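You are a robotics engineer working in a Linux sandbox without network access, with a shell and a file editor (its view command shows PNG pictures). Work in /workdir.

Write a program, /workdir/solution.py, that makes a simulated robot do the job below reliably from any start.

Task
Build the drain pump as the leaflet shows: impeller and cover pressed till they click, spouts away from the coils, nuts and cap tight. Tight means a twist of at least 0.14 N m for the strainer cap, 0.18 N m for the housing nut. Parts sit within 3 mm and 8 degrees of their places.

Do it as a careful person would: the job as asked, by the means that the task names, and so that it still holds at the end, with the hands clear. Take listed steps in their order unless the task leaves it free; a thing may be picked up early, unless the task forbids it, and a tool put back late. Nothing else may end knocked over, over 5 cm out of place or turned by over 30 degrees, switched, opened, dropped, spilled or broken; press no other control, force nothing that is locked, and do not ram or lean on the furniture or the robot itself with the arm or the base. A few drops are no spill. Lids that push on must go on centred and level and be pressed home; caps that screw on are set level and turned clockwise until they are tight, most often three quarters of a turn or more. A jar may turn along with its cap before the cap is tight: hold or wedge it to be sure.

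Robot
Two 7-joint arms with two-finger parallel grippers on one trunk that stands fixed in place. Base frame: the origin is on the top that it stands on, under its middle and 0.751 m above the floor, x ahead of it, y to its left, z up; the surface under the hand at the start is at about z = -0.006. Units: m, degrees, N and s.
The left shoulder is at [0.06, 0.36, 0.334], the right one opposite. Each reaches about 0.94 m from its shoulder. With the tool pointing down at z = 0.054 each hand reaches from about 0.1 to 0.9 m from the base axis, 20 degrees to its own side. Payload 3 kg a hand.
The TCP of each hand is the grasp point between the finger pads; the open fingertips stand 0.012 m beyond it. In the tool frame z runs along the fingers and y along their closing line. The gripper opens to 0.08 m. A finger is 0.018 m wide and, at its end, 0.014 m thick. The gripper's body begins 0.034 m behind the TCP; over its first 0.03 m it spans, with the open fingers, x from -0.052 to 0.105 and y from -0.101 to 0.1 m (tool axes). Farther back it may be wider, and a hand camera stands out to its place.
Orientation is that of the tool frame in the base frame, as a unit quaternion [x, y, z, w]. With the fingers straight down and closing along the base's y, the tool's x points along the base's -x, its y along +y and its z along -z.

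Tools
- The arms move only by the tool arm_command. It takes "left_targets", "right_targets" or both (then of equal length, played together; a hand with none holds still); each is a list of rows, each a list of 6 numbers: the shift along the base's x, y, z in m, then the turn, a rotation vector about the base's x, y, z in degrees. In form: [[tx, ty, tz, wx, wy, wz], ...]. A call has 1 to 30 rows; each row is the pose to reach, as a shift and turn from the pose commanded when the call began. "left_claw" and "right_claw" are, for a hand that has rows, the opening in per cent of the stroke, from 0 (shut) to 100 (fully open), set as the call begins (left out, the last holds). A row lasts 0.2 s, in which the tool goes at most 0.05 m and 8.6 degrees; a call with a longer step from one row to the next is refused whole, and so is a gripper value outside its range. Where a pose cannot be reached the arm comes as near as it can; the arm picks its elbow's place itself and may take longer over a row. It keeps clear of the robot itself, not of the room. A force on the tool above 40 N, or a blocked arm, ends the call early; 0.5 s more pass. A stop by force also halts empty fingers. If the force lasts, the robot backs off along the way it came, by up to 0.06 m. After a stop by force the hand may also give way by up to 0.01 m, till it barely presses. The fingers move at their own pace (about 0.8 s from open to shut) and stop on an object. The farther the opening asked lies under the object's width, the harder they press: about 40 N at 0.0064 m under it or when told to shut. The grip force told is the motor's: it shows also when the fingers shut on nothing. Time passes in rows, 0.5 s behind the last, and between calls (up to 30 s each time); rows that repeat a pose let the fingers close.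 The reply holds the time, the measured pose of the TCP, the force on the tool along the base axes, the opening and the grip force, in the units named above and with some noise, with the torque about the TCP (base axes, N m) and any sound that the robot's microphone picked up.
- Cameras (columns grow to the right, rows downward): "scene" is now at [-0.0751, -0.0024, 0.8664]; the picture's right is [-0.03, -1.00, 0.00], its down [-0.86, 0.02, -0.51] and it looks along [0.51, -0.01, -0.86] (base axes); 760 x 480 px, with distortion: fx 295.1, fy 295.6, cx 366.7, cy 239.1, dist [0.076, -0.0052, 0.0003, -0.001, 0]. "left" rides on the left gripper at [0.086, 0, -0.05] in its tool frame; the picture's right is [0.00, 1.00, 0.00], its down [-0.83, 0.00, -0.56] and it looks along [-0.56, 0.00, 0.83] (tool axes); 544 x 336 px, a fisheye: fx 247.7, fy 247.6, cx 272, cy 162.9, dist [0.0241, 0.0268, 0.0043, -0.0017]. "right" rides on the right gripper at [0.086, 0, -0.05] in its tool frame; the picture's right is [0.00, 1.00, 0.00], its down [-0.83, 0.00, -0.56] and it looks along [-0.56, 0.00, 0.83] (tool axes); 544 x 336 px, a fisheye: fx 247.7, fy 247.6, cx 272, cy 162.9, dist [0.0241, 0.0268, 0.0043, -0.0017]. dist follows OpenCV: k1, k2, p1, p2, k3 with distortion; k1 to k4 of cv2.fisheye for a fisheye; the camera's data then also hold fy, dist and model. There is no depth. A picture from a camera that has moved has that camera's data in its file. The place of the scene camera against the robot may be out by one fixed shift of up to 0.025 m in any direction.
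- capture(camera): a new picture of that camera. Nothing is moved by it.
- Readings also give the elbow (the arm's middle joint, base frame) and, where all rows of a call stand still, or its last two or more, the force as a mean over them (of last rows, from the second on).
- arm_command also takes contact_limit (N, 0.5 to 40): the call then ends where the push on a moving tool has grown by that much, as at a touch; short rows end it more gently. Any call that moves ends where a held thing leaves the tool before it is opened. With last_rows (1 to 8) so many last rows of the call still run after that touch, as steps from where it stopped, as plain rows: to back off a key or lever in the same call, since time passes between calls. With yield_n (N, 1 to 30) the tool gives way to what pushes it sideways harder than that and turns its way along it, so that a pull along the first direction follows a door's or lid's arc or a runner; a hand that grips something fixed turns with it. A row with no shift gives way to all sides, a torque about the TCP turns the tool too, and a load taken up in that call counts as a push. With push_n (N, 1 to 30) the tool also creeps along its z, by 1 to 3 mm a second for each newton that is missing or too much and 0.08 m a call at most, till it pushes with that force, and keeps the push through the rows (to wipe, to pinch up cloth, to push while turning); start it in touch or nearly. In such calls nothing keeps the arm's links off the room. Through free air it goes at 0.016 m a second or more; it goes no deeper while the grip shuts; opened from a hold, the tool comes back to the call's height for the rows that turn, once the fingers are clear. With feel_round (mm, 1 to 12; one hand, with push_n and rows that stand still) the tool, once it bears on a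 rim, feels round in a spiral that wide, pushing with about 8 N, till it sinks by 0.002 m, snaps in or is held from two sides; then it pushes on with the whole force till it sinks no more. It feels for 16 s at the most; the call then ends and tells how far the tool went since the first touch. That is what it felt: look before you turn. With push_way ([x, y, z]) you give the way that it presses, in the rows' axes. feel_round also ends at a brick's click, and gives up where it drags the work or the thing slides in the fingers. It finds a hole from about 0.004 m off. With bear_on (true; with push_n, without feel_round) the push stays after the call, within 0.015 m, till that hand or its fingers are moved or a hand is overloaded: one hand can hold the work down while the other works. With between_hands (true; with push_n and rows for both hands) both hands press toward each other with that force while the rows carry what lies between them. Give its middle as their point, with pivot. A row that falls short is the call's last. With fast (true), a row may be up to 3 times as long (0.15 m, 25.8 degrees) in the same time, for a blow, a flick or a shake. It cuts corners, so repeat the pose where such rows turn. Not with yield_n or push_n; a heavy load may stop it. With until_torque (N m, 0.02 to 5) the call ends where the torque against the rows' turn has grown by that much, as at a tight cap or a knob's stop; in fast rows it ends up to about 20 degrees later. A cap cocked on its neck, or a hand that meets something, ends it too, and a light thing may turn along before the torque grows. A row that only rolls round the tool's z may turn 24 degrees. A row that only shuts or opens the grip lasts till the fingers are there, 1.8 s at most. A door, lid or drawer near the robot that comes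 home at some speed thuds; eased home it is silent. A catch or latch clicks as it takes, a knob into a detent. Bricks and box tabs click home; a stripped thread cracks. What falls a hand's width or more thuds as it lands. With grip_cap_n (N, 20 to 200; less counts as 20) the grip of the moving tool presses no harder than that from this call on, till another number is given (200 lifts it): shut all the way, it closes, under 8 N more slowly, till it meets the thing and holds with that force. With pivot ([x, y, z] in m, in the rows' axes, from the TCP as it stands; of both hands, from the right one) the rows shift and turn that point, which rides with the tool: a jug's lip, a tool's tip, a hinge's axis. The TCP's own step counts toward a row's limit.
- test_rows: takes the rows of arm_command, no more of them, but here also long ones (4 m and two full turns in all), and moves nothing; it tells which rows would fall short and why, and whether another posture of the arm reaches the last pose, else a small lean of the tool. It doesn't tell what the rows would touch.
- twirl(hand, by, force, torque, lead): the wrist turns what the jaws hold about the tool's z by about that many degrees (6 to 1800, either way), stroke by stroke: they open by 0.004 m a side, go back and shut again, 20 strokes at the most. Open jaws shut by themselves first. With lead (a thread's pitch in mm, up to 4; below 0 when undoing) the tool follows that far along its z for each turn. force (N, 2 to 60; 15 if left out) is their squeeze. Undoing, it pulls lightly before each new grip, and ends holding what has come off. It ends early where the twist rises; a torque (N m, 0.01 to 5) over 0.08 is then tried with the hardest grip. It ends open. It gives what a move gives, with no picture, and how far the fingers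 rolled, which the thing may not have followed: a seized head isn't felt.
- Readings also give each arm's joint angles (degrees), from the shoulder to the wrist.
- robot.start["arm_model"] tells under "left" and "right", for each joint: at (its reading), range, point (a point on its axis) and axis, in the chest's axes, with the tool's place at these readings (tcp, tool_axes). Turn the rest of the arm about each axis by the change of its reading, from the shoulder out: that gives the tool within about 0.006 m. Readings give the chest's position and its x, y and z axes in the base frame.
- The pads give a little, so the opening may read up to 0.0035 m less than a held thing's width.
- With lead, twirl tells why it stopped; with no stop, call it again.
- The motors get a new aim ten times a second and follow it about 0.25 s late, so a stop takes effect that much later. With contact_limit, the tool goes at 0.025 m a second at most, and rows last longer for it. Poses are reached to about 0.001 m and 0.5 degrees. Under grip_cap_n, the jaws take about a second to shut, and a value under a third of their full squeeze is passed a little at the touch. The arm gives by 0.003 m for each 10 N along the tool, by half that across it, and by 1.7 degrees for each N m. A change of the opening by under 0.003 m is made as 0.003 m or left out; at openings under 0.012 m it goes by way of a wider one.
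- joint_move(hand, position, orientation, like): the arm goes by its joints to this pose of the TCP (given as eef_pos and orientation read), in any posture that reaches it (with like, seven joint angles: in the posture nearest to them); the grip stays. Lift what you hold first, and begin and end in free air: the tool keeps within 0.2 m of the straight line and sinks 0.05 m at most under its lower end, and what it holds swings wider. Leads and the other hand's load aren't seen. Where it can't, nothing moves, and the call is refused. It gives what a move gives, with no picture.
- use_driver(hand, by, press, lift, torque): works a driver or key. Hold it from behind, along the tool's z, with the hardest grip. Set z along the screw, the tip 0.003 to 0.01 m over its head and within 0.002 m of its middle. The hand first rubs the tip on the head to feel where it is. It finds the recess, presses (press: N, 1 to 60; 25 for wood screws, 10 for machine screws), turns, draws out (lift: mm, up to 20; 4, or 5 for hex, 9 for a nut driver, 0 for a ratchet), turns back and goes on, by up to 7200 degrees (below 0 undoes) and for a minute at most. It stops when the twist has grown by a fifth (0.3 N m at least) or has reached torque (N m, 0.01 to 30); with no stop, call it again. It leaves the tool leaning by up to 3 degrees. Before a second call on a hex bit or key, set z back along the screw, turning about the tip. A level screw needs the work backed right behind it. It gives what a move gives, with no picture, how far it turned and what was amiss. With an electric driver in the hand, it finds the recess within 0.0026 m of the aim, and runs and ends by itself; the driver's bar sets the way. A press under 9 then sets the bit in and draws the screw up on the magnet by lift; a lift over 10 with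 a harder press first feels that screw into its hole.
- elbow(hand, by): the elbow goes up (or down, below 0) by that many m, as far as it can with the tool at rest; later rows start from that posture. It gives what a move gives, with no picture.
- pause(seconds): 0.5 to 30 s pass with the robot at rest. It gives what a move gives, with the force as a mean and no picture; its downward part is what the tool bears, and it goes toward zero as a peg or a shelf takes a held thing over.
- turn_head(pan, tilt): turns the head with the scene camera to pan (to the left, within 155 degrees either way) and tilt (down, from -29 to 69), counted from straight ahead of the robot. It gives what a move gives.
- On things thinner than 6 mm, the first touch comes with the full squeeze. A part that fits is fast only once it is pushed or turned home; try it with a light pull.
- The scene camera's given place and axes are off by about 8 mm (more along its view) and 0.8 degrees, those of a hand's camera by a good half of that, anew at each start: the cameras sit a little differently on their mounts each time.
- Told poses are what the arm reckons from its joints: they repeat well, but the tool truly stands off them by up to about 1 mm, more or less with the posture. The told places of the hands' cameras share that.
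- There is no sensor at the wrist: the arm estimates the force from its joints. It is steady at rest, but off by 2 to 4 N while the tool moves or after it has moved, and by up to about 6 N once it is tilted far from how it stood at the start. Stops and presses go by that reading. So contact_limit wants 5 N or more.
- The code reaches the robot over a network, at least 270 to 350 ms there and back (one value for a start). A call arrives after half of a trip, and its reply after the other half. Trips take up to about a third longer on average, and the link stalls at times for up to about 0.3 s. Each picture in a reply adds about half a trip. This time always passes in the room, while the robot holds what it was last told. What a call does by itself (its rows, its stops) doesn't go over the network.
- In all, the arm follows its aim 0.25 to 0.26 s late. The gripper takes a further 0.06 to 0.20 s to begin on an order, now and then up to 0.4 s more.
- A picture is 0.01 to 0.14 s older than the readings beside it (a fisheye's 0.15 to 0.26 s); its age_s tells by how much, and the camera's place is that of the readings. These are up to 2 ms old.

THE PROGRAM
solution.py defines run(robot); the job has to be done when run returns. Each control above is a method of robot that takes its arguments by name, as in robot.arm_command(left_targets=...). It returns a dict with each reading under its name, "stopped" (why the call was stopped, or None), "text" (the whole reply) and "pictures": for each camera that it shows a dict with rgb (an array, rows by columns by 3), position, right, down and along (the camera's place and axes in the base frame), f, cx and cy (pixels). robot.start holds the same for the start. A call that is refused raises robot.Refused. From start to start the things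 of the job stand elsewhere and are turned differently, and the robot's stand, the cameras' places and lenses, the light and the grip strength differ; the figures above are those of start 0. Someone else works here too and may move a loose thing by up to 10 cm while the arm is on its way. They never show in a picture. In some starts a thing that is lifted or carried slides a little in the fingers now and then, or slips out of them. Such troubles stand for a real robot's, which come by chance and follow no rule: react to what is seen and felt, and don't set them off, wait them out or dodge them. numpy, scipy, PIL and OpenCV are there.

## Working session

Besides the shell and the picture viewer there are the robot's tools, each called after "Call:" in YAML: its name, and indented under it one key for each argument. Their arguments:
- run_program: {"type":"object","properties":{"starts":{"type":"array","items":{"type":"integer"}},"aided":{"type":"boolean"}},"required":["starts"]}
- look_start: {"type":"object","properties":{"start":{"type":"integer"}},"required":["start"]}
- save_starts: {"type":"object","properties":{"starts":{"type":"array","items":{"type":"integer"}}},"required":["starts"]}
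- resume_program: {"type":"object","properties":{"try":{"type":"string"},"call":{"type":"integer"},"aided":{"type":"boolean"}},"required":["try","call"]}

Start 0 reads:
time: 0.0
left_eef_pos: [0.5491, 0.238, 0.2957]
left_orientation: [0.0, 1.0, 0.0, 0.0]
left_wrist_force: [-0.1, 0.0, 0.0]
left_ft_torque: [0.0, 0.0, -0.01]
left_finger_gap: 0.08
left_gripper_force: 0.0
left_joint angles: [8.4, -5.0, 5.6, 130.1, 0.6, 55.0, 13.6]
left_elbow: [0.112, 0.3439, 0.6559]
right_eef_pos: [0.564, -0.2172, 0.3192]
right_orientation: [0.0, 1.0, 0.0, 0.0]
right_wrist_force: [0.2, 0.1, 0.0]
right_ft_torque: [-0.01, 0.01, -0.01]
right_finger_gap: 0.08
right_gripper_force: 0.0
right_joint angles: [9.9, -3.3, 5.8, 124.4, 0.4, 58.8, 15.5]
right_elbow: [0.1208, -0.341, 0.6539]
chest position: [0.0001, -0.0, 0.334]
chest axes: [[1.0, 0.0, 0.0], [0.0, 1.0, 0.0], [0.0, 0.0, 1.0]]
head pan, tilt: [-1.6, 59.7]
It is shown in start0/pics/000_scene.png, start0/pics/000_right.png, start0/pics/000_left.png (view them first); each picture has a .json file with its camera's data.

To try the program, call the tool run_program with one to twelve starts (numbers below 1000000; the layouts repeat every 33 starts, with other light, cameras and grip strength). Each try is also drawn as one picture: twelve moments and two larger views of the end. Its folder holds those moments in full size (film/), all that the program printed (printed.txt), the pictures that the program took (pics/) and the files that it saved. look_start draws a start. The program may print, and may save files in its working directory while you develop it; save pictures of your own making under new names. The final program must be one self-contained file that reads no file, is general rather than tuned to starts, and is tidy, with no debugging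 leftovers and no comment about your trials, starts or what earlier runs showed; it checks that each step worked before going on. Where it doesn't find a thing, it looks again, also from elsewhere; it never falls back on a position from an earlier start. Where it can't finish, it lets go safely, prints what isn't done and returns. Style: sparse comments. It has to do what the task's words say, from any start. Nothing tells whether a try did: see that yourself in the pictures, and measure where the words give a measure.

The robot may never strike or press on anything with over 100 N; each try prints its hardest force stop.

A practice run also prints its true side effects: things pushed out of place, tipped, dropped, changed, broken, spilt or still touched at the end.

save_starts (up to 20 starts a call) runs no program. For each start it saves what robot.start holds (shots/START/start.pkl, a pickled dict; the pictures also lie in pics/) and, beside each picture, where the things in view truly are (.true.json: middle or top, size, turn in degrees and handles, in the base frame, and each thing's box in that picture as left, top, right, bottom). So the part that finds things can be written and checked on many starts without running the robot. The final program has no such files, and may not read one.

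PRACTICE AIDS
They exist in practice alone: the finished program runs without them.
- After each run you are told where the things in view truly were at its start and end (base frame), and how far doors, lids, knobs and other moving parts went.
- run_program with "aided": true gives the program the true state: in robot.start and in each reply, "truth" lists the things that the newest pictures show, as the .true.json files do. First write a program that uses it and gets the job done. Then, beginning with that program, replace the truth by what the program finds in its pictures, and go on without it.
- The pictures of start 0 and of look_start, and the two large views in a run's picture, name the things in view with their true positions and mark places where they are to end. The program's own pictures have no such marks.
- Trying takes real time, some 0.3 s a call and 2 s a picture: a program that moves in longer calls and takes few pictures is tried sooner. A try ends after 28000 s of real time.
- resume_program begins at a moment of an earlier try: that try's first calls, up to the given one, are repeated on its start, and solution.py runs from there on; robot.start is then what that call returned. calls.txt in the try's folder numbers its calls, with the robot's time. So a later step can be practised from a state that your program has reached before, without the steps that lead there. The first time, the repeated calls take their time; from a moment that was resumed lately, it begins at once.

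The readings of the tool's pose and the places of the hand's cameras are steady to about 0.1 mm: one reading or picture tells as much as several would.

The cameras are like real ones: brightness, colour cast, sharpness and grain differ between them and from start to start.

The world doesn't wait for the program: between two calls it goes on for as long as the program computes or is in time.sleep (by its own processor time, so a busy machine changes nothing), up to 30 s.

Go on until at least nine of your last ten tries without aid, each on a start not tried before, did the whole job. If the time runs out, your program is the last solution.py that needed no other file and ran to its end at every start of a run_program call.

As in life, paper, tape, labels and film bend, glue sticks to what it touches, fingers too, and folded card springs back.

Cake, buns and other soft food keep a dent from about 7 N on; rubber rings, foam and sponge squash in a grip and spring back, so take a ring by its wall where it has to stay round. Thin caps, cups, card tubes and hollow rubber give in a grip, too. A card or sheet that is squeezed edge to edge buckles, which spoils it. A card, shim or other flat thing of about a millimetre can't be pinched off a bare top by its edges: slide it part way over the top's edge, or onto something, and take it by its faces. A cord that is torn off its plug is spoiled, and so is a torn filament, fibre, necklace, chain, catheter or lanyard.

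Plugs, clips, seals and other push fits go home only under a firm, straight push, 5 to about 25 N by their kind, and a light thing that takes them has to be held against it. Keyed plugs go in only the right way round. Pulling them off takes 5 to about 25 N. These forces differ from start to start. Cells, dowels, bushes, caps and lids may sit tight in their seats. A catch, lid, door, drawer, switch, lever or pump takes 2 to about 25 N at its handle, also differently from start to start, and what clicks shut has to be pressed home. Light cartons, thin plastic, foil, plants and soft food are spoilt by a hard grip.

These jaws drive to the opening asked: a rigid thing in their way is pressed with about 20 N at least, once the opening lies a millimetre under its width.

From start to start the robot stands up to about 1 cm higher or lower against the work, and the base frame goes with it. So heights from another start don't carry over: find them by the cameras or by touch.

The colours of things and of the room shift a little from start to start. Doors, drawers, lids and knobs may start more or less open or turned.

```bash
cd /workdir; ls -laR . | head -60; cat start0/pics/*.json; nproc; free -g; python -V
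```

```text
.:
total 16
drwxr-xr-x  4 agent agent 4096 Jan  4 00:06 .
drwxr-xr-x 22 root  root  4096 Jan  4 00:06 ..
drwxr-xr-x  2 agent agent 4096 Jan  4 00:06 pics
drwxr-xr-x  3 agent agent 4096 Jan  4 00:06 start0

./pics:
total 8
drwxr-xr-x 2 agent agent 4096 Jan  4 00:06 .
drwxr-xr-x 4 agent agent 4096 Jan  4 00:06 ..

./start0:
total 12
drwxr-xr-x 3 agent agent 4096 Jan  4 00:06 .
drwxr-xr-x 4 agent agent 4096 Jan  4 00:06 ..
drwxr-xr-x 2 agent agent 4096 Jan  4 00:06 pics

./start0/pics:
total 1104
drwxr-xr-x 2 agent agent   4096 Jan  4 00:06 .
drwxr-xr-x 3 agent agent   4096 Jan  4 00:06 ..
-rw-r--r-- 1 agent agent    269 Jan  1  1970 000_left.json
-rw-r--r-- 1 agent agent 285879 Jan  1  1970 000_left.png
-rw-r--r-- 1 agent agent    270 Jan  1  1970 000_right.json
-rw-r--r-- 1 agent agent 273731 Jan  1  1970 000_right.png
-rw-r--r-- 1 agent agent    274 Jan  1  1970 000_scene.json
-rw-r--r-- 1 agent agent 545937 Jan  1  1970 000_scene.png
{"position": [0.4635, 0.2377, 0.3476], "right": [-0.0013, 1.0, 0.0009], "down": [0.827, 0.0005, 0.5623], "along": [0.5623, 0.0014, -0.827], "f": 247.7, "cx": 272.0, "cy": 162.9, "fy": 247.6, "dist": [0.0241, 0.0268, 0.0043, -0.0017], "model": "fisheye", "age_s": 0.176}{"position": [0.4783, -0.2164, 0.3709], "right": [-0.002, 1.0, 0.001], "down": [0.8262, 0.0011, 0.5633], "along": [0.5633, 0.0019, -0.8262], "f": 247.7, "cx": 272.0, "cy": 162.9, "fy": 247.6, "dist": [0.0241, 0.0268, 0.0043, -0.0017], "model": "fisheye", "age_s": 0.204}{"position": [-0.0751, -0.0024, 0.8664], "right": [-0.028, -0.9996, 0.0], "down": [-0.8627, 0.0241, -0.5052], "along": [0.505, -0.0141, -0.863], "f": 295.1, "cx": 366.7, "cy": 239.1, "fy": 295.6, "dist": [0.076, -0.0052, 0.0003, -0.001, 0], "model": "radial", "age_s": 0.09}2
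               total        used        free      shared  buff/cache   available
Mem:               3           0           3           0           0           3
Swap:              0           0           0
Python 3.13.15
```

View /workdir/start0/pics/000_scene.png

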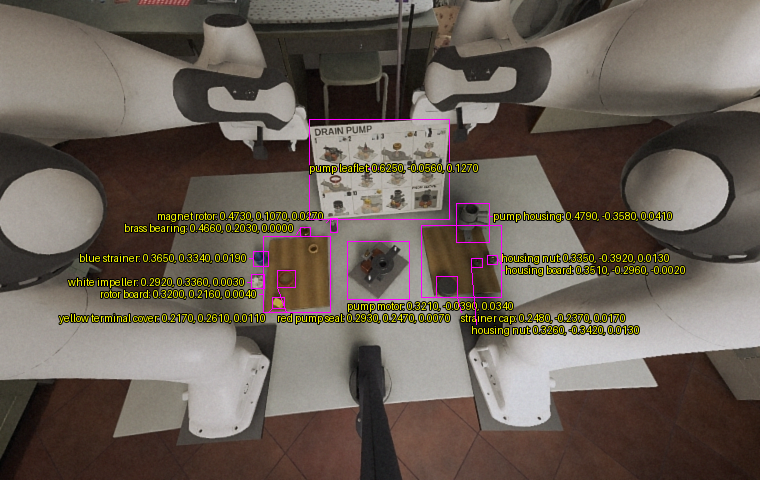

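View /workdir/start0/pics/000_right.png

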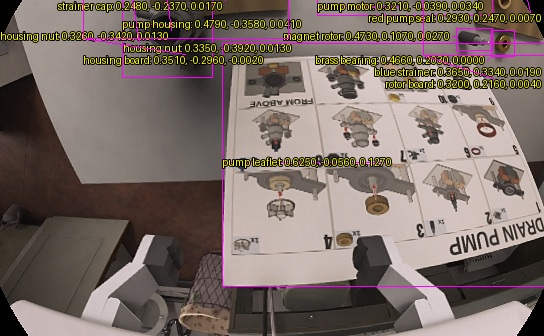

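View /workdir/start0/pics/000_left.png

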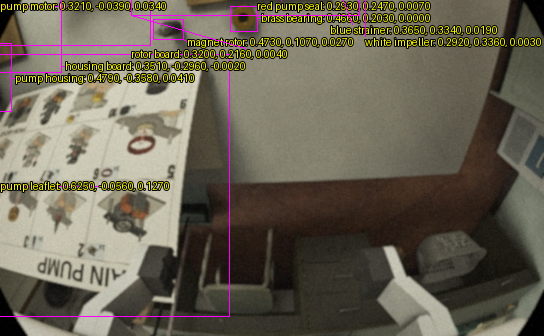

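Call:
save_starts:
  starts: [0,1,2,3,4,5,6,7,8,9,10,11,12,13,14,15,16,17,18,19]

```text
shots/0: start.pkl, pics/000_scene.true.json, pics/000_right.true.json, pics/000_left.true.json
shots/1: start.pkl, pics/000_scene.true.json, pics/000_right.true.json, pics/000_left.true.json
shots/2: start.pkl, pics/000_scene.true.json, pics/000_right.true.json, pics/000_left.true.json
shots/3: start.pkl, pics/000_scene.true.json, pics/000_right.true.json, pics/000_left.true.json
shots/4: start.pkl, pics/000_scene.true.json, pics/000_right.true.json, pics/000_left.true.json
shots/5: start.pkl, pics/000_scene.true.json, pics/000_right.true.json, pics/000_left.true.json
shots/6: start.pkl, pics/000_scene.true.json, pics/000_right.true.json, pics/000_left.true.json
shots/7: start.pkl, pics/000_scene.true.json, pics/000_right.true.json, pics/000_left.true.json
shots/8: start.pkl, pics/000_scene.true.json, pics/000_right.true.json, pics/000_left.true.json
shots/9: start.pkl, pics/000_scene.true.json, pics/000_right.true.json, pics/000_left.true.json
shots/10: start.pkl, pics/000_scene.true.json, pics/000_right.true.json, pics/000_left.true.json
shots/11: start.pkl, pics/000_scene.true.json, pics/000_right.true.json, pics/000_left.true.json
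shots/12: start.pkl, pics/000_scene.true.json, pics/000_right.true.json, pics/000_left.true.json
shots/13: start.pkl, pics/000_scene.true.json, pics/000_right.true.json, pics/000_left.true.json
shots/14: start.pkl, pics/000_scene.true.json, pics/000_right.true.json, pics/000_left.true.json
shots/15: start.pkl, pics/000_scene.true.json, pics/000_right.true.json, pics/000_left.true.json
shots/16: start.pkl, pics/000_scene.true.json, pics/000_right.true.json, pics/000_left.true.json
shots/17: start.pkl, pics/000_scene.true.json, pics/000_right.true.json, pics/000_left.true.json
shots/18: start.pkl, pics/000_scene.true.json, pics/000_right.true.json, pics/000_left.true.json
shots/19: start.pkl, pics/000_scene.true.json, pics/000_right.true.json, pics/000_left.true.json
```

Call:
save_starts:
  starts: [20,21,22,23,24,25,26,27,28,29,30,31,32]

```text
shots/20: start.pkl, pics/000_scene.true.json, pics/000_right.true.json, pics/000_left.true.json
shots/21: start.pkl, pics/000_scene.true.json, pics/000_right.true.json, pics/000_left.true.json
shots/22: start.pkl, pics/000_scene.true.json, pics/000_right.true.json, pics/000_left.true.json
shots/23: start.pkl, pics/000_scene.true.json, pics/000_right.true.json, pics/000_left.true.json
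shots/24: start.pkl, pics/000_scene.true.json, pics/000_right.true.json, pics/000_left.true.json
shots/25: start.pkl, pics/000_scene.true.json, pics/000_right.true.json, pics/000_left.true.json
shots/26: start.pkl, pics/000_scene.true.json, pics/000_right.true.json, pics/000_left.true.json
shots/27: start.pkl, pics/000_scene.true.json, pics/000_right.true.json, pics/000_left.true.json
shots/28: start.pkl, pics/000_scene.true.json, pics/000_right.true.json, pics/000_left.true.json
shots/29: start.pkl, pics/000_scene.true.json, pics/000_right.true.json, pics/000_left.true.json
shots/30: start.pkl, pics/000_scene.true.json, pics/000_right.true.json, pics/000_left.true.json
shots/31: start.pkl, pics/000_scene.true.json, pics/000_right.true.json, pics/000_left.true.json
shots/32: start.pkl, pics/000_scene.true.json, pics/000_right.true.json, pics/000_left.true.json
```

```bash
cd /workdir; ls -R shots/0; cat shots/0/pics/000_scene.true.json; python -c "
import pickle
d=pickle.load(open('shots/0/start.pkl','rb'))
for k,v in d.items():
    if k!='pictures': print(k,':',v)
print({k:{a:b for a,b in v.items() if a!='rgb'} for k,v in d['pictures'].items()})
"; pip list 2>/dev/null; which gcc g++ cc
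```

```text
shots/0:
pics
start.pkl

shots/0/pics:
000_left.json
000_left.png
000_left.true.json
000_right.json
000_right.png
000_right.true.json
000_scene.json
000_scene.png
000_scene.true.json
{"time_s": 0.0, "things": [{"name": "pump motor", "centre": [0.321, -0.039, 0.034], "size": [0.16, 0.125, 0.08], "yaw": 139.0, "tilt": 0, "foot_top_z": [-0.006, 0.074], "box": [347, 241, 409, 299]}, {"name": "magnet rotor", "centre": [0.473, 0.107, 0.027], "size": [0.02, 0.02, 0.066], "yaw": -44.0, "tilt": 0, "foot_top_z": [-0.006, 0.06], "box": [330, 218, 337, 232]}, {"name": "brass bearing", "centre": [0.466, 0.203, 0.0], "size": [0.032, 0.032, 0.012], "yaw": -80.0, "tilt": 0, "foot_top_z": [-0.006, 0.006], "box": [300, 227, 310, 236]}, {"name": "red pump seal", "centre": [0.293, 0.247, 0.007], "size": [0.052, 0.052, 0.009], "yaw": 161.0, "tilt": 0, "foot_top_z": [0.002, 0.011], "box": [277, 270, 295, 287]}, {"name": "pump housing", "centre": [0.479, -0.358, 0.041], "size": [0.148, 0.094, 0.078], "yaw": 176.0, "tilt": 6, "foot_top_z": [-0.006, 0.088], "box": [456, 203, 489, 242]}, {"name": "blue strainer", "centre": [0.365, 0.334, 0.019], "size": [0.037, 0.037, 0.05], "yaw": -137.0, "tilt": 0, "foot_top_z": [-0.006, 0.044], "box": [253, 251, 268, 266]}, {"name": "white impeller", "centre": [0.292, 0.336, 0.003], "size": [0.04, 0.04, 0.018], "yaw": -48.0, "tilt": 0, "foot_top_z": [-0.006, 0.012], "box": [251, 274, 264, 288]}, {"name": "strainer cap", "centre": [0.248, -0.237, 0.017], "size": [0.057, 0.057, 0.029], "yaw": -149.0, "tilt": 0, "foot_top_z": [0.002, 0.031], "box": [436, 276, 457, 297]}, {"name": "housing nut", "centre": [0.326, -0.342, 0.013], "size": [0.026, 0.026, 0.022], "yaw": 44.0, "tilt": 0, "foot_top_z": [0.002, 0.024], "box": [471, 258, 482, 267]}, {"name":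 "housing nut", "centre": [0.335, -0.392, 0.013], "size": [0.026, 0.026, 0.022], "yaw": 117.0, "tilt": 0, "foot_top_z": [0.002, 0.024], "box": [487, 255, 497, 264]}, {"name": "yellow terminal cover", "centre": [0.217, 0.261, 0.011], "size": [0.026, 0.018, 0.018], "yaw": 63.0, "tilt": 0, "foot_top_z": [0.002, 0.02], "box": [272, 297, 284, 308]}, {"name": "pump leaflet", "centre": [0.625, -0.056, 0.127], "size": [0.42, 0.193, 0.265], "yaw": -86.0, "tilt": 0, "foot_top_z": [-0.006, 0.259], "box": [309, 119, 449, 219]}, {"name": "rotor board", "centre": [0.32, 0.216, 0.004], "size": [0.19, 0.24, 0.02], "yaw": -87.0, "tilt": 0, "foot_top_z": [-0.006, 0.014], "box": [263, 236, 330, 312]}, {"name": "housing board", "centre": [0.351, -0.296, -0.002], "size": [0.2, 0.24, 0.008], "yaw": -88.0, "tilt": 0, "foot_top_z": [-0.006, 0.002], "box": [421, 225, 501, 297]}]}stopped : None
text : time: 0.0
left_eef_pos: [0.5491, 0.238, 0.2957]
left_orientation: [0.0, 1.0, 0.0, 0.0]
left_wrist_force: [-0.1, 0.0, 0.0]
left_ft_torque: [0.0, 0.0, -0.01]
left_finger_gap: 0.08
left_gripper_force: 0.0
left_joint angles: [8.4, -5.0, 5.6, 130.1, 0.6, 55.0, 13.6]
left_elbow: [0.112, 0.3439, 0.6559]
right_eef_pos: [0.564, -0.2172, 0.3192]
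right_orientation: [0.0, 1.0, 0.0, 0.0]
right_wrist_force: [0.2, 0.1, 0.0]
right_ft_torque: [-0.01, 0.01, -0.01]
right_finger_gap: 0.08
right_gripper_force: 0.0
right_joint angles: [9.9, -3.3, 5.8, 124.4, 0.4, 58.8, 15.5]
right_elbow: [0.1208, -0.341, 0.6539]
chest position: [0.0001, -0.0, 0.334]
chest axes: [[1.0, 0.0, 0.0], [0.0, 1.0, 0.0], [0.0, 0.0, 1.0]]
head pan, tilt: [-1.6, 59.7]
time : 0.0
left_eef_pos : [0.5491, 0.238, 0.2957]
left_orientation : [0.0, 1.0, 0.0, 0.0]
left_wrist_force : [-0.1, 0.0, 0.0]
left_ft_torque : [0.0, 0.0, -0.01]
left_finger_gap : 0.08
left_gripper_force : 0.0
left_joint angles : [8.4, -5.0, 5.6, 130.1, 0.6, 55.0, 13.6]
left_elbow : [0.112, 0.3439, 0.6559]
right_eef_pos : [0.564, -0.2172, 0.3192]
right_orientation : [0.0, 1.0, 0.0, 0.0]
right_wrist_force : [0.2, 0.1, 0.0]
right_ft_torque : [-0.01, 0.01, -0.01]
right_finger_gap : 0.08
right_gripper_force : 0.0
right_joint angles : [9.9, -3.3, 5.8, 124.4, 0.4, 58.8, 15.5]
right_elbow : [0.1208, -0.341, 0.6539]
chest position : [0.0001, -0.0, 0.334]
chest axes : [[1.0, 0.0, 0.0], [0.0, 1.0, 0.0], [0.0, 0.0, 1.0]]
head pan, tilt : [-1.6, 59.7]
arm_model : {'left': {'at': [8.35, -5.02, 5.6, 130.07, 0.57, 54.97, 13.6], 'range': [[-164.0, 164.0], [-99.0, 99.0], [-164.0, 164.0], [6.0, 174.0], [-164.0, 164.0], [-33.0, 179.0], [-209.0, 119.0]], 'point': [[0.06, 0.36, 0.0], [0.06, 0.36, 0.0], [0.0326, 0.364, 0.3148], [0.1124, 0.3442, 0.322], [0.4638, 0.2584, 0.1689], [0.4638, 0.2584, 0.1689], [0.5492, 0.2378, 0.0618]], 'axis': [[0.0, 0.0, -1.0], [0.1452, 0.9894, 0.0], [0.0866, -0.0127, -0.9962], [0.2407, 0.9706, 0.0085], [-0.7955, 0.1922, 0.5746], [0.2351, 0.972, 0.0004], [0.0006, -0.0005, 1.0]], 'slides': [False, False, False, False, False, False, False], 'tcp': [0.5492, 0.2378, -0.0382], 'tool_axes':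 [[-1.0, 0.0, 0.0006], [0.0, 1.0, 0.0005], [-0.0006, 0.0005, -1.0]]}, 'right': {'at': [9.93, -3.3, 5.8, 124.41, 0.42, 58.84, 15.46], 'range': [[-164.0, 164.0], [-99.0, 99.0], [-164.0, 164.0], [6.0, 174.0], [-164.0, 164.0], [-33.0, 179.0], [-209.0, 119.0]], 'point': [[0.06, -0.36, 0.0], [0.06, -0.36, 0.0], [0.0421, -0.3631, 0.3155], [0.1214, -0.3408, 0.3202], [0.479, -0.2409, 0.1923], [0.479, -0.2409, 0.1923], [0.5639, -0.2173, 0.0854]], 'axis': [[0.0, 0.0, 1.0], [-0.1725, 0.985, 0.0], [-0.0567, -0.0099, 0.9983], [-0.2709, 0.9626, -0.0058], [0.8248, 0.229, -0.517], [-0.2673, 0.9636, 0.0004], [0.0003, 0.0005, -1.0]], 'slides': [False, False, False, False, False, False, False], 'tcp': [0.5639, -0.2173, -0.0146], 'tool_axes': [[-1.0, -0.0007, -0.0003], [-0.0007, 1.0, 0.0005], [0.0003, 0.0005, -1.0]]}}
{'scene': {'position': array([-0.0751, -0.0024,  0.8664]), 'right': array([-0.028 , -0.9996,  0.    ]), 'down': array([-0.8627,  0.0241, -0.5052]), 'along': array([ 0.505 , -0.0141, -0.863 ]), 'f': 295.1, 'cx': 366.7, 'cy': 239.1, 'fy': 295.6, 'dist': array([ 0.076 , -0.0052,  0.0003, -0.001 ,  0.    ]), 'model': 'radial', 'age_s': 0.09}, 'right': {'position': array([ 0.4783, -0.2164,  0.3709]), 'right': array([-0.002,  1.   ,  0.001]), 'down': array([0.8262, 0.0011, 0.5633]), 'along': array([ 0.5633,  0.0019, -0.8262]), 'f': 247.7, 'cx': 272.0, 'cy': 162.9, 'fy': 247.6, 'dist': array([ 0.0241,  0.0268,  0.0043, -0.0017]), 'model': 'fisheye', 'age_s': 0.204}, 'left': {'position': array([0.4635, 0.2377, 0.3476]), 'right': array([-1.3e-03,  1.0e+00,  9.0e-04]), 'down': array([8.270e-01, 5.000e-04, 5.623e-01]), 'along': array([ 0.5623,  0.0014, -0.827 ]), 'f': 247.7, 'cx': 272.0, 'cy': 162.9, 'fy': 247.6, 'dist': array([ 0.0241,  0.0268,  0.0043, -0.0017]), 'model': 'fisheye', 'age_s':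 0.176}}which: no gcc in (/usr/local/sbin:/usr/local/bin:/usr/sbin:/usr/bin:/sbin:/bin)
which: no g++ in (/usr/local/sbin:/usr/local/bin:/usr/sbin:/usr/bin:/sbin:/bin)
which: no cc in (/usr/local/sbin:/usr/local/bin:/usr/sbin:/usr/bin:/sbin:/bin)
```

```bash
cd /workdir; python -c "
import json,glob
for s in range(33):
    d=json.load(open(f'shots/{s}/pics/000_scene.true.json'))
    print('---',s)
    print('; '.join(f\"{t['name'].split()[-1] if 'board' not in t['name'] else t['name']} {t['centre']} y{t['yaw']:.0f} t{t['tilt']}\" for t in d['things']))
import collections
S=collections.defaultdict(set)
for s in range(33):
    d=json.load(open(f'shots/{s}/pics/000_scene.true.json'))
    for t in d['things']: S[t['name']].add(tuple(t['size']))
for k in S: print(k,S[k])
"; python -c "
import cv2,scipy,numpy,PIL; print(cv2.__version__,scipy.__version__,numpy.__version__)
import pkgutil; print([m.name for m in pkgutil.iter_modules() if 'site-packages' in str(m.module_finder)])"
```

```text
--- 0
motor [0.321, -0.039, 0.034] y139 t0; rotor [0.473, 0.107, 0.027] y-44 t0; bearing [0.466, 0.203, 0.0] y-80 t0; seal [0.293, 0.247, 0.007] y161 t0; housing [0.479, -0.358, 0.041] y176 t6; strainer [0.365, 0.334, 0.019] y-137 t0; impeller [0.292, 0.336, 0.003] y-48 t0; cap [0.248, -0.237, 0.017] y-149 t0; nut [0.326, -0.342, 0.013] y44 t0; nut [0.335, -0.392, 0.013] y117 t0; cover [0.217, 0.261, 0.011] y63 t0; leaflet [0.625, -0.056, 0.127] y-86 t0; rotor board [0.32, 0.216, 0.004] y-87 t0; housing board [0.351, -0.296, -0.002] y-88 t0
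--- 1
motor [0.268, -0.201, 0.034] y-154 t0; rotor [0.156, 0.067, 0.027] y64 t0; bearing [0.419, 0.077, 0.006] y120 t25; seal [0.277, 0.134, 0.006] y-135 t0; housing [0.46, -0.407, 0.041] y-108 t0; strainer [0.331, 0.021, 0.027] y-8 t0; impeller [0.348, 0.176, 0.003] y100 t0; cap [0.4, -0.565, 0.016] y151 t0; nut [0.22, -0.58, 0.005] y-7 t0; nut [0.307, -0.418, 0.013] y96 t0; cover [0.203, 0.115, 0.011] y87 t0; leaflet [0.617, -0.124, 0.126] y-84 t0; housing board [0.389, -0.472, -0.002] y-102 t0; rotor board [0.297, 0.05, 0.004] y-84 t0
--- 2
motor [0.273, 0.124, 0.04] y9 t0; rotor [0.478, 0.427, 0.01] y-90 t90; bearing [0.447, 0.231, 0.006] y-126 t0; seal [0.278, 0.456, 0.009] y-69 t10; housing [0.438, -0.268, 0.047] y-173 t0; strainer [0.359, 0.377, 0.033] y154 t0; impeller [0.293, 0.255, 0.017] y-103 t0; cap [0.313, -0.082, 0.022] y120 t0; nut [0.248, -0.151, 0.019] y9 t0; nut [0.183, -0.264, 0.011] y-105 t0; cover [0.342, 0.456, 0.009] y-149 t0; leaflet [0.623, 0.11, 0.132] y-87 t0; rotor board [0.314, 0.341, 0.01] y-89 t0; housing board [0.348, -0.19, 0.004] y-106 t0
--- 3
motor [0.367, -0.224, 0.039] y-124 t0; rotor [0.156, 0.036, 0.032] y-68 t0; bearing [0.4, 0.081, 0.013] y-15 t0; seal [0.281, 0.019, 0.011] y-93 t0; housing [0.344, -0.553, 0.046] y87 t0; strainer [0.231, 0.173, 0.024] y-36 t0; impeller [0.406, -0.068, 0.008] y-176 t0; cap [0.224, -0.378, 0.021] y99 t0; nut [0.165, -0.516, 0.01] y121 t0; nut [0.185, -0.46, 0.01] y-9 t0; cover [0.227, 0.103, 0.016] y-163 t0; housing board [0.326, -0.46, 0.003] y-86 t0; leaflet [0.604, -0.144, 0.131] y-85 t0; rotor board [0.294, 0.049, 0.009] y-86 t0
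--- 4
motor [0.273, 0.098, 0.034] y-26 t0; rotor [0.447, 0.415, 0.035] y158 t0; bearing [0.464, 0.264, 0.004] y104 t16; seal [0.326, 0.395, 0.007] y141 t0; housing [0.402, -0.201, 0.041] y-172 t0; impeller [0.31, 0.282, 0.011] y-84 t0; cap [0.252, -0.063, 0.017] y19 t0; nut [0.228, -0.183, 0.013] y120 t0; nut [0.169, -0.23, 0.005] y-88 t0; cover [0.388, 0.473, 0.003] y164 t90; leaflet [0.631, 0.08, 0.127] y-94 t0; rotor board [0.344, 0.364, 0.004] y-100 t0; housing board [0.323, -0.141, -0.002] y-109 t0
--- 5
motor [0.349, -0.144, 0.036] y-121 t0; rotor [0.132, 0.034, 0.006] y-81 t90; bearing [0.391, 0.234, 0.002] y114 t0; seal [0.297, 0.163, 0.009] y-120 t0; housing [0.379, -0.499, 0.043] y-161 t0; strainer [0.399, -0.011, 0.026] y-59 t25; impeller [0.214, 0.236, 0.005] y108 t0; cap [0.453, -0.314, 0.015] y-125 t9; nut [0.278, -0.398, 0.015] y165 t0; cover [0.329, 0.1, 0.013] y162 t0; leaflet [0.606, -0.111, 0.129] y-87 t0; housing board [0.313, -0.397, 0.0] y-88 t0; rotor board [0.292, 0.084, 0.006] y-83 t0
--- 6
motor [0.348, 0.156, 0.039] y-19 t0; rotor [0.37, 0.383, 0.04] y-118 t0; bearing [0.491, 0.542, 0.005] y-153 t0; seal [0.396, 0.498, 0.012] y-170 t0; housing [0.379, -0.211, 0.046] y91 t0; strainer [0.214, 0.416, 0.024] y13 t0; impeller [0.227, 0.536, 0.008] y114 t0; cap [0.261, 0.018, 0.019] y61 t13; nut [0.225, -0.073, 0.018] y-140 t0; nut [0.211, -0.156, 0.018] y33 t0; cover [0.301, 0.488, 0.016] y-79 t0; leaflet [0.627, 0.134, 0.132] y-91 t0; rotor board [0.37, 0.414, 0.009] y-94 t0; housing board [0.338, -0.103, 0.003] y-107 t0
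--- 7
motor [0.274, 0.051, 0.039] y13 t0; bearing [0.349, 0.225, 0.013] y31 t0; seal [0.349, 0.356, 0.011] y26 t0; housing [0.412, -0.26, 0.046] y142 t0; strainer [0.355, 0.28, 0.032] y-88 t0; impeller [0.457, 0.198, 0.008] y-48 t0; cap [0.272, -0.108, 0.021] y121 t0; nut [0.261, -0.283, 0.018] y-29 t0; nut [0.197, -0.306, 0.01] y-106 t0; cover [0.283, 0.302, 0.016] y-104 t0; leaflet [0.615, 0.144, 0.131] y-84 t0; rotor board [0.316, 0.312, 0.009] y-88 t0; housing board [0.336, -0.198, 0.003] y-88 t0
--- 8
motor [0.348, 0.045, 0.039] y-68 t0; rotor [0.124, 0.217, 0.009] y-93 t90; bearing [0.268, 0.221, 0.013] y123 t0; seal [0.33, 0.368, 0.012] y-127 t0; housing [0.379, -0.276, 0.046] y168 t0; strainer [0.379, 0.284, 0.032] y9 t0; impeller [0.423, 0.403, 0.012] y-87 t14; cap [0.204, -0.138, 0.022] y110 t0; nut [0.005, -0.188, 0.01] y-101 t0; nut [0.205, -0.242, 0.018] y-54 t0; cover [0.223, 0.317, 0.016] y166 t0; leaflet [0.567, 0.148, 0.132] y-96 t0; rotor board [0.297, 0.299, 0.009] y-94 t0
--- 9
motor [0.252, 0.212, 0.031] y103 t0; rotor [0.383, 0.398, 0.032] y-19 t0; bearing [0.315, 0.434, 0.005] y-45 t0; seal [0.311, 0.571, 0.004] y68 t0; housing [0.435, -0.096, 0.038] y-110 t0; strainer [0.456, 0.516, 0.021] y-114 t24; impeller [0.172, 0.535, 0.0] y30 t0; cap [0.418, 0.103, 0.006] y-113 t0; nut [0.153, 0.058, 0.004] y-173 t90; nut [0.285, -0.116, 0.01] y124 t0; cover [0.267, 0.472, 0.008] y110 t0; leaflet [0.585, 0.224, 0.124] y-89 t0; housing board [0.304, -0.042, -0.005] y-73 t0; rotor board [0.32, 0.495, 0.001] y-96 t0
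--- 10
motor [0.318, 0.205, 0.04] y-16 t0; rotor [0.18, 0.454, 0.033] y11 t0; bearing [0.191, 0.593, 0.006] y39 t0; seal [0.332, 0.525, 0.012] y-175 t0; housing [0.343, 0.024, 0.047] y-82 t0; strainer [0.454, 0.352, 0.025] y137 t0; impeller [0.265, 0.618, 0.009] y-144 t0; cap [0.328, -0.146, 0.019] y-91 t10; nut [0.115, -0.055, 0.011] y119 t0; nut [0.247, -0.061, 0.019] y-80 t0; cover [0.262, 0.494, 0.017] y80 t0; leaflet [0.589, 0.149, 0.132] y-95 t0; rotor board [0.327, 0.487, 0.01] y-93 t0; housing board [0.297, -0.022, 0.004] y-93 t0
--- 11
motor [0.311, 0.139, 0.032] y142 t0; rotor [0.18, 0.311, 0.002] y72 t90; bearing [0.496, 0.335, -0.002] y-15 t0; seal [0.261, 0.471, 0.003] y172 t16; housing [0.418, -0.234, 0.039] y-144 t0; strainer [0.21, 0.372, 0.021] y-70 t20; impeller [0.417, 0.369, 0.009] y171 t0; cap [0.216, -0.072, 0.014] y116 t0; nut [0.145, -0.176, 0.003] y11 t0; nut [0.284, -0.189, 0.011] y-3 t0; cover [0.361, 0.467, 0.005] y39 t18; leaflet [0.633, 0.068, 0.124] y-100 t0; rotor board [0.344, 0.361, 0.002] y-100 t0; housing board [0.32, -0.139, -0.004] y-92 t0
--- 12
motor [0.325, 0.014, 0.036] y123 t0; rotor [0.405, 0.41, 0.006] y-1 t90; bearing [0.368, 0.2, 0.01] y-52 t0; seal [0.326, 0.279, 0.008] y78 t0; housing [0.334, -0.31, 0.043] y166 t0; strainer [0.234, 0.207, 0.029] y77 t0; impeller [0.465, 0.287, 0.005] y126 t0; cap [0.165, -0.145, 0.018] y36 t0; nut [0.147, -0.244, 0.015] y163 t0; nut [0.229, -0.199, 0.015] y-160 t0; cover [0.261, 0.4, 0.009] y86 t25; leaflet [0.592, 0.005, 0.128] y-97 t0; rotor board [0.315, 0.288, 0.006] y-97 t0
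--- 13
motor [0.313, -0.116, 0.036] y15 t0; rotor [0.446, 0.173, 0.037] y-119 t0; bearing [0.3, 0.311, 0.002] y-50 t0; seal [0.338, 0.221, 0.008] y42 t0; housing [0.455, -0.398, 0.043] y152 t0; strainer [0.467, 0.083, 0.024] y-122 t15; impeller [0.261, 0.106, 0.013] y158 t0; cap [0.319, -0.256, 0.018] y33 t0; nut [0.314, -0.398, 0.015] y159 t0; nut [0.221, -0.365, 0.008] y-75 t90; cover [0.223, 0.287, 0.009] y84 t22; leaflet [0.627, 0.052, 0.128] y-86 t0; rotor board [0.343, 0.189, 0.006] y-85 t0; housing board [0.364, -0.321, 0.0] y-82 t0
--- 14
motor [0.308, -0.219, 0.031] y83 t0; rotor [0.47, -0.048, 0.001] y91 t90; bearing [0.414, 0.178, -0.003] y-161 t0; seal [0.302, 0.106, 0.004] y92 t0; housing [0.501, -0.527, 0.038] y38 t0; strainer [0.418, 0.036, 0.024] y-123 t0; impeller [0.286, -0.044, 0.008] y-36 t0; cap [0.487, -0.358, 0.012] y122 t15; nut [0.259, -0.501, 0.002] y115 t0; nut [0.199, -0.489, 0.002] y3 t0; cover [0.207, 0.033, 0.008] y-92 t0; leaflet [0.642, -0.065, 0.124] y-85 t0; housing board [0.411, -0.476, -0.005] y-68 t0; rotor board [0.305, 0.025, 0.001] y-89 t0
--- 15
motor [0.293, 0.063, 0.034] y-78 t0; rotor [0.205, 0.228, 0.027] y-119 t0; bearing [0.472, 0.354, 0.008] y41 t0; seal [0.25, 0.436, 0.003] y-84 t10; housing [0.324, -0.312, 0.041] y-126 t0; strainer [0.319, 0.241, 0.027] y-60 t0; impeller [0.437, 0.213, 0.011] y172 t0; cap [0.369, -0.174, 0.017] y28 t0; nut [0.067, -0.163, 0.005] y-46 t0; nut [0.147, -0.195, 0.005] y148 t0; cover [0.279, 0.315, 0.011] y-145 t0; leaflet [0.611, -0.042, 0.127] y-96 t0; rotor board [0.35, 0.308, 0.004] y-95 t0
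--- 16
motor [0.331, -0.216, 0.031] y176 t0; rotor [0.357, -0.059, 0.032] y-54 t0; bearing [0.26, 0.138, -0.003] y155 t0; seal [0.234, 0.023, 0.003] y167 t0; housing [0.37, -0.568, 0.038] y75 t0; strainer [0.385, 0.011, 0.024] y22 t0; impeller [0.131, 0.107, 0.005] y-18 t17; cap [0.24, -0.436, 0.013] y-84 t0; nut [0.166, -0.562, 0.002] y-18 t0; nut [0.191, -0.618, 0.002] y110 t0; cover [0.19, 0.096, 0.008] y131 t0; leaflet [0.554, -0.157, 0.123] y-81 t0; rotor board [0.265, 0.014, 0.001] y-86 t0
--- 17
motor [0.337, 0.215, 0.038] y16 t0; rotor [0.384, 0.392, 0.039] y-27 t0; bearing [0.449, 0.436, 0.012] y-10 t0; seal [0.408, 0.557, 0.008] y-43 t11; housing [0.423, -0.012, 0.045] y-30 t0; strainer [0.258, 0.425, 0.031] y40 t0; impeller [0.25, 0.548, 0.013] y-129 t18; cap [0.229, 0.054, 0.019] y110 t14; nut [0.22, -0.122, 0.017] y41 t0; nut [0.164, -0.034, 0.009] y23 t0; cover [0.334, 0.583, 0.007] y8 t0; rotor board [0.37, 0.449, 0.008] y-96 t0; leaflet [0.635, 0.312, 0.131] y-90 t0; housing board [0.334, -0.037, 0.002] y-94 t0
--- 18
motor [0.334, 0.117, 0.037] y-53 t0; rotor [0.34, 0.287, 0.038] y-109 t0; bearing [0.442, 0.273, 0.003] y55 t0; seal [0.295, 0.346, 0.009] y8 t0; housing [0.418, -0.09, 0.044] y-68 t0; strainer [0.286, 0.261, 0.03] y129 t0; impeller [0.393, 0.377, 0.014] y152 t0; cap [0.309, -0.152, 0.019] y95 t0; nut [0.076, -0.187, 0.008] y7 t0; nut [0.298, -0.247, 0.016] y123 t0; cover [0.27, 0.449, 0.006] y13 t90; leaflet [0.622, 0.087, 0.129] y-89 t0; rotor board [0.301, 0.33, 0.007] y-89 t0
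--- 19
motor [0.264, 0.224, 0.037] y154 t0; rotor [0.343, 0.491, 0.038] y138 t0; bearing [0.318, 0.419, 0.011] y-173 t0; seal [0.282, 0.498, 0.01] y-173 t0; housing [0.42, -0.118, 0.044] y-110 t0; strainer [0.457, 0.4, 0.015] y94 t91; impeller [0.413, 0.56, 0.011] y171 t14; cap [0.227, 0.019, 0.02] y-50 t0; nut [0.157, -0.141, 0.01] y101 t90; nut [0.236, -0.112, 0.016] y-45 t0; cover [0.197, 0.555, 0.014] y86 t0; leaflet [0.594, 0.199, 0.13] y-89 t0; rotor board [0.282, 0.481, 0.007] y-86 t0; housing board [0.288, -0.052, 0.001] y-83 t0
--- 20
motor [0.346, -0.079, 0.04] y-174 t0; rotor [0.327, 0.054, 0.041] y27 t0; bearing [0.419, 0.142, 0.012] y-117 t25; seal [0.326, 0.159, 0.012] y29 t0; housing [0.445, -0.427, 0.047] y-81 t0; strainer [0.146, 0.163, 0.025] y-13 t0; impeller [0.415, 0.043, 0.017] y74 t0; cap [0.334, -0.406, 0.022] y-146 t0; nut [0.237, -0.462, 0.019] y26 t0; nut [0.256, -0.402, 0.019] y-55 t0; cover [0.213, 0.243, 0.009] y77 t0; leaflet [0.604, -0.039, 0.132] y-81 t0; housing board [0.332, -0.391, 0.004] y-81 t0
--- 21
motor [0.288, 0.175, 0.037] y10 t0; rotor [0.504, 0.358, 0.007] y-125 t90; bearing [0.218, 0.601, 0.003] y-80 t0; seal [0.295, 0.593, 0.007] y79 t12; housing [0.435, -0.031, 0.044] y36 t0; strainer [0.429, 0.494, 0.03] y153 t0; impeller [0.362, 0.398, 0.014] y46 t0; cap [0.244, 0.031, 0.02] y-97 t0; nut [0.184, -0.093, 0.008] y59 t0; nut [0.294, -0.049, 0.016] y-52 t0; cover [0.362, 0.569, 0.014] y109 t0; rotor board [0.358, 0.484, 0.007] y-92 t0; leaflet [0.655, 0.276, 0.13] y-91 t0; housing board [0.337, -0.031, 0.001] y-91 t0
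--- 22
motor [0.364, -0.205, 0.037] y-178 t0; rotor [0.478, 0.09, 0.007] y95 t90; bearing [0.347, 0.188, 0.003] y-94 t0; seal [0.343, 0.087, 0.009] y-25 t0; housing [0.304, -0.595, 0.037] y-175 t9; strainer [0.408, 0.156, 0.03] y-165 t0; impeller [0.464, 0.023, 0.01] y142 t12; cap [0.495, -0.314, 0.016] y-170 t11; nut [0.253, -0.506, 0.008] y-13 t0; nut [0.336, -0.498, 0.016] y-63 t0; cover [0.226, 0.176, 0.006] y25 t90; leaflet [0.66, -0.164, 0.129] y-86 t0; housing board [0.409, -0.439, 0.001] y-82 t0; rotor board [0.32, 0.06, 0.007] y-85 t0
--- 23
motor [0.337, 0.069, 0.031] y-95 t0; rotor [0.398, 0.261, 0.032] y12 t0; bearing [0.386, 0.325, 0.005] y95 t0; seal [0.316, 0.398, 0.003] y-126 t0; housing [0.472, -0.141, 0.036] y87 t9; strainer [0.394, 0.387, 0.024] y-140 t0; impeller [0.313, 0.263, 0.008] y54 t0; cap [0.261, -0.097, 0.013] y82 t0; nut [0.183, -0.213, 0.002] y163 t0; nut [0.26, -0.255, 0.01] y170 t0; cover [0.243, 0.332, 0.008] y126 t0; leaflet [0.641, 0.038, 0.123] y-84 t0; rotor board [0.293, 0.316, 0.001] y-98 t0; housing board [0.343, -0.177, -0.005] y-87 t0
--- 24
motor [0.286, -0.199, 0.037] y-129 t0; rotor [0.423, 0.193, 0.03] y-109 t0; bearing [0.172, 0.083, 0.003] y-73 t0; seal [0.211, 0.024, 0.01] y84 t0; housing [0.477, -0.394, 0.044] y3 t6; strainer [0.353, -0.023, 0.03] y-162 t0; impeller [0.448, -0.031, 0.014] y158 t0; cap [0.35, -0.412, 0.02] y-88 t0; nut [0.252, -0.514, 0.016] y-88 t0; nut [0.237, -0.562, 0.008] y-61 t0; cover [0.269, 0.103, 0.014] y178 t0; leaflet [0.653, -0.142, 0.13] y-83 t0; housing board [0.361, -0.458, 0.001] y-80 t0; rotor board [0.329, 0.051, 0.007] y-88 t0
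--- 25
motor [0.391, 0.216, 0.04] y-133 t0; rotor [0.507, 0.529, 0.041] y-38 t0; bearing [0.24, 0.453, 0.006] y-146 t0; seal [0.423, 0.514, 0.012] y-141 t0; housing [0.416, -0.195, 0.041] y-173 t13; strainer [0.297, 0.381, 0.033] y-103 t0; impeller [0.507, 0.449, 0.017] y65 t0; cap [0.252, 0.055, 0.02] y-136 t12; nut [0.153, -0.064, 0.011] y-18 t0; nut [0.222, -0.116, 0.019] y174 t0; cover [0.334, 0.543, 0.017] y174 t0; leaflet [0.663, 0.235, 0.133] y-94 t0; rotor board [0.394, 0.446, 0.01] y-96 t0; housing board [0.348, -0.056, 0.004] y-97 t0
--- 26
motor [0.242, -0.209, 0.033] y92 t0; rotor [0.391, -0.089, 0.026] y9 t0; bearing [0.432, 0.131, 0.003] y-55 t17; seal [0.336, 0.152, 0.005] y47 t0; housing [0.407, -0.437, 0.04] y-126 t0; strainer [0.178, 0.025, 0.026] y-146 t0; impeller [0.416, 0.058, 0.01] y-61 t0; cap [0.237, -0.401, 0.015] y-90 t0; nut [0.194, -0.535, 0.012] y-68 t0; nut [0.091, -0.518, 0.004] y111 t0; cover [0.186, 0.125, 0.01] y-158 t0; leaflet [0.606, -0.263, 0.125] y-91 t0; rotor board [0.298, 0.075, 0.003] y-91 t0
--- 27
motor [0.253, -0.215, 0.039] y72 t0; rotor [0.341, 0.012, 0.04] y-37 t0; bearing [0.401, 0.137, 0.005] y-56 t0; seal [0.208, 0.058, 0.012] y-25 t0; housing [0.358, -0.41, 0.046] y-37 t0; strainer [0.337, 0.139, 0.024] y-106 t0; impeller [0.317, -0.068, 0.016] y-107 t0; cap [0.214, -0.437, 0.022] y-118 t0; nut [0.215, -0.549, 0.018] y22 t0; nut [0.136, -0.592, 0.012] y106 t90; cover [0.25, 0.138, 0.008] y-172 t0; leaflet [0.581, -0.221, 0.132] y-91 t0; rotor board [0.29, 0.02, 0.009] y-90 t0
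--- 28
motor [0.351, 0.07, 0.037] y113 t0; bearing [0.338, 0.274, 0.011] y108 t0; seal [0.29, 0.404, 0.006] y-165 t11; housing [0.404, -0.177, 0.044] y-52 t0; strainer [0.156, 0.247, 0.026] y98 t24; impeller [0.431, 0.246, 0.006] y-50 t0; cap [0.203, -0.103, 0.018] y-7 t15; nut [0.218, -0.286, 0.016] y-58 t0; nut [0.191, -0.193, 0.016] y-142 t0; cover [0.291, 0.294, 0.014] y86 t0; leaflet [0.601, 0.159, 0.129] y-89 t0; housing board [0.31, -0.191, 0.001] y-88 t0; rotor board [0.286, 0.29, 0.007] y-85 t0
--- 29
motor [0.311, 0.107, 0.038] y5 t0; rotor [0.451, 0.502, 0.031] y52 t0; bearing [0.406, 0.387, 0.012] y59 t0; seal [0.327, 0.468, 0.01] y161 t0; housing [0.391, -0.21, 0.045] y136 t0; strainer [0.183, 0.437, 0.027] y-30 t22; impeller [0.378, 0.268, 0.013] y146 t19; cap [0.255, -0.066, 0.02] y-18 t0; nut [0.058, -0.087, 0.009] y178 t0; nut [0.054, -0.164, 0.009] y-32 t0; cover [0.279, 0.368, 0.015] y-122 t0; rotor board [0.312, 0.376, 0.008] y-95 t0; leaflet [0.589, 0.169, 0.13] y-92 t0; housing board [0.292, -0.12, 0.002] y-92 t0
--- 30
motor [0.378, 0.24, 0.031] y42 t0; rotor [0.309, 0.428, 0.032] y19 t0; bearing [0.38, 0.616, -0.003] y-170 t0; seal [0.286, 0.524, 0.004] y-33 t0; housing [0.449, -0.004, 0.038] y60 t0; strainer [0.166, 0.438, 0.016] y-131 t0; impeller [0.445, 0.524, 0.0] y86 t0; cap [0.304, 0.042, 0.014] y-78 t0; nut [0.157, -0.011, 0.002] y-66 t0; nut [0.193, -0.071, 0.002] y105 t0; cover [0.2, 0.568, 0.008] y107 t0; leaflet [0.636, 0.245, 0.124] y-85 t0; housing board [0.352, -0.023, -0.005] y-76 t0; rotor board [0.304, 0.486, 0.001] y-87 t0
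--- 31
motor [0.288, 0.076, 0.04] y-2 t0; rotor [0.476, 0.372, 0.01] y95 t90; bearing [0.276, 0.183, 0.014] y78 t0; seal [0.265, 0.255, 0.012] y137 t0; housing [0.419, -0.158, 0.047] y-67 t0; strainer [0.377, 0.4, 0.025] y-108 t0; impeller [0.466, 0.21, 0.013] y91 t12; cap [0.229, -0.179, 0.021] y9 t14; nut [0.277, -0.288, 0.019] y40 t0; nut [0.096, -0.215, 0.011] y-31 t0; cover [0.337, 0.255, 0.017] y-36 t0; leaflet [0.649, 0.004, 0.132] y-89 t0; housing board [0.363, -0.221, 0.004] y-84 t0; rotor board [0.325, 0.272, 0.01] y-89 t0
--- 32
motor [0.267, 0.253, 0.036] y135 t0; rotor [0.443, 0.41, 0.037] y109 t0; bearing [0.203, 0.614, 0.002] y-160 t0; seal [0.35, 0.591, 0.006] y-108 t12; housing [0.323, 0.024, 0.043] y-99 t0; strainer [0.253, 0.411, 0.029] y34 t0; impeller [0.443, 0.496, 0.013] y-27 t0; cap [0.168, 0.081, 0.015] y-35 t10; nut [0.133, -0.055, 0.009] y-96 t90; nut [0.19, 0.011, 0.015] y174 t0; cover [0.275, 0.582, 0.013] y-75 t0; rotor board [0.335, 0.484, 0.006] y-95 t0; leaflet [0.606, 0.243, 0.129] y-91 t0
pump motor {(0.16, 0.125, 0.08)}
magnet rotor {(0.02, 0.02, 0.066)}
brass bearing {(0.032, 0.032, 0.012)}
red pump seal {(0.052, 0.052, 0.009)}
pump housing {(0.148, 0.094, 0.078)}
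blue strainer {(0.037, 0.037, 0.05)}
white impeller {(0.04, 0.04, 0.018)}
strainer cap {(0.057, 0.057, 0.029)}
housing nut {(0.026, 0.026, 0.022)}
yellow terminal cover {(0.026, 0.018, 0.018)}
pump leaflet {(0.42, 0.193, 0.265)}
rotor board {(0.19, 0.24, 0.02)}
housing board {(0.2, 0.24, 0.008)}
4.12.0 1.16.1 2.3.5
['OpenGL', 'PIL', 'absl', 'etils', 'fsspec', 'glfw', 'importlib_resources', 'mujoco', 'numpy', 'scipy', 'typing_extensions', 'zipp']
```

```bash
cd /workdir; mkdir -p v; python -c "
from PIL import Image
W=Image.new('RGB',(1800,1260))
for i in range(6):
    im=Image.open(f'shots/{i}/pics/000_scene.png').crop((230,170,530,310+0)).resize((900,420),Image.LANCZOS)
    W.paste(im,((i%2)*900,(i//2)*420))
W.save('v/a.png')
"
```

```text
(no output)
```

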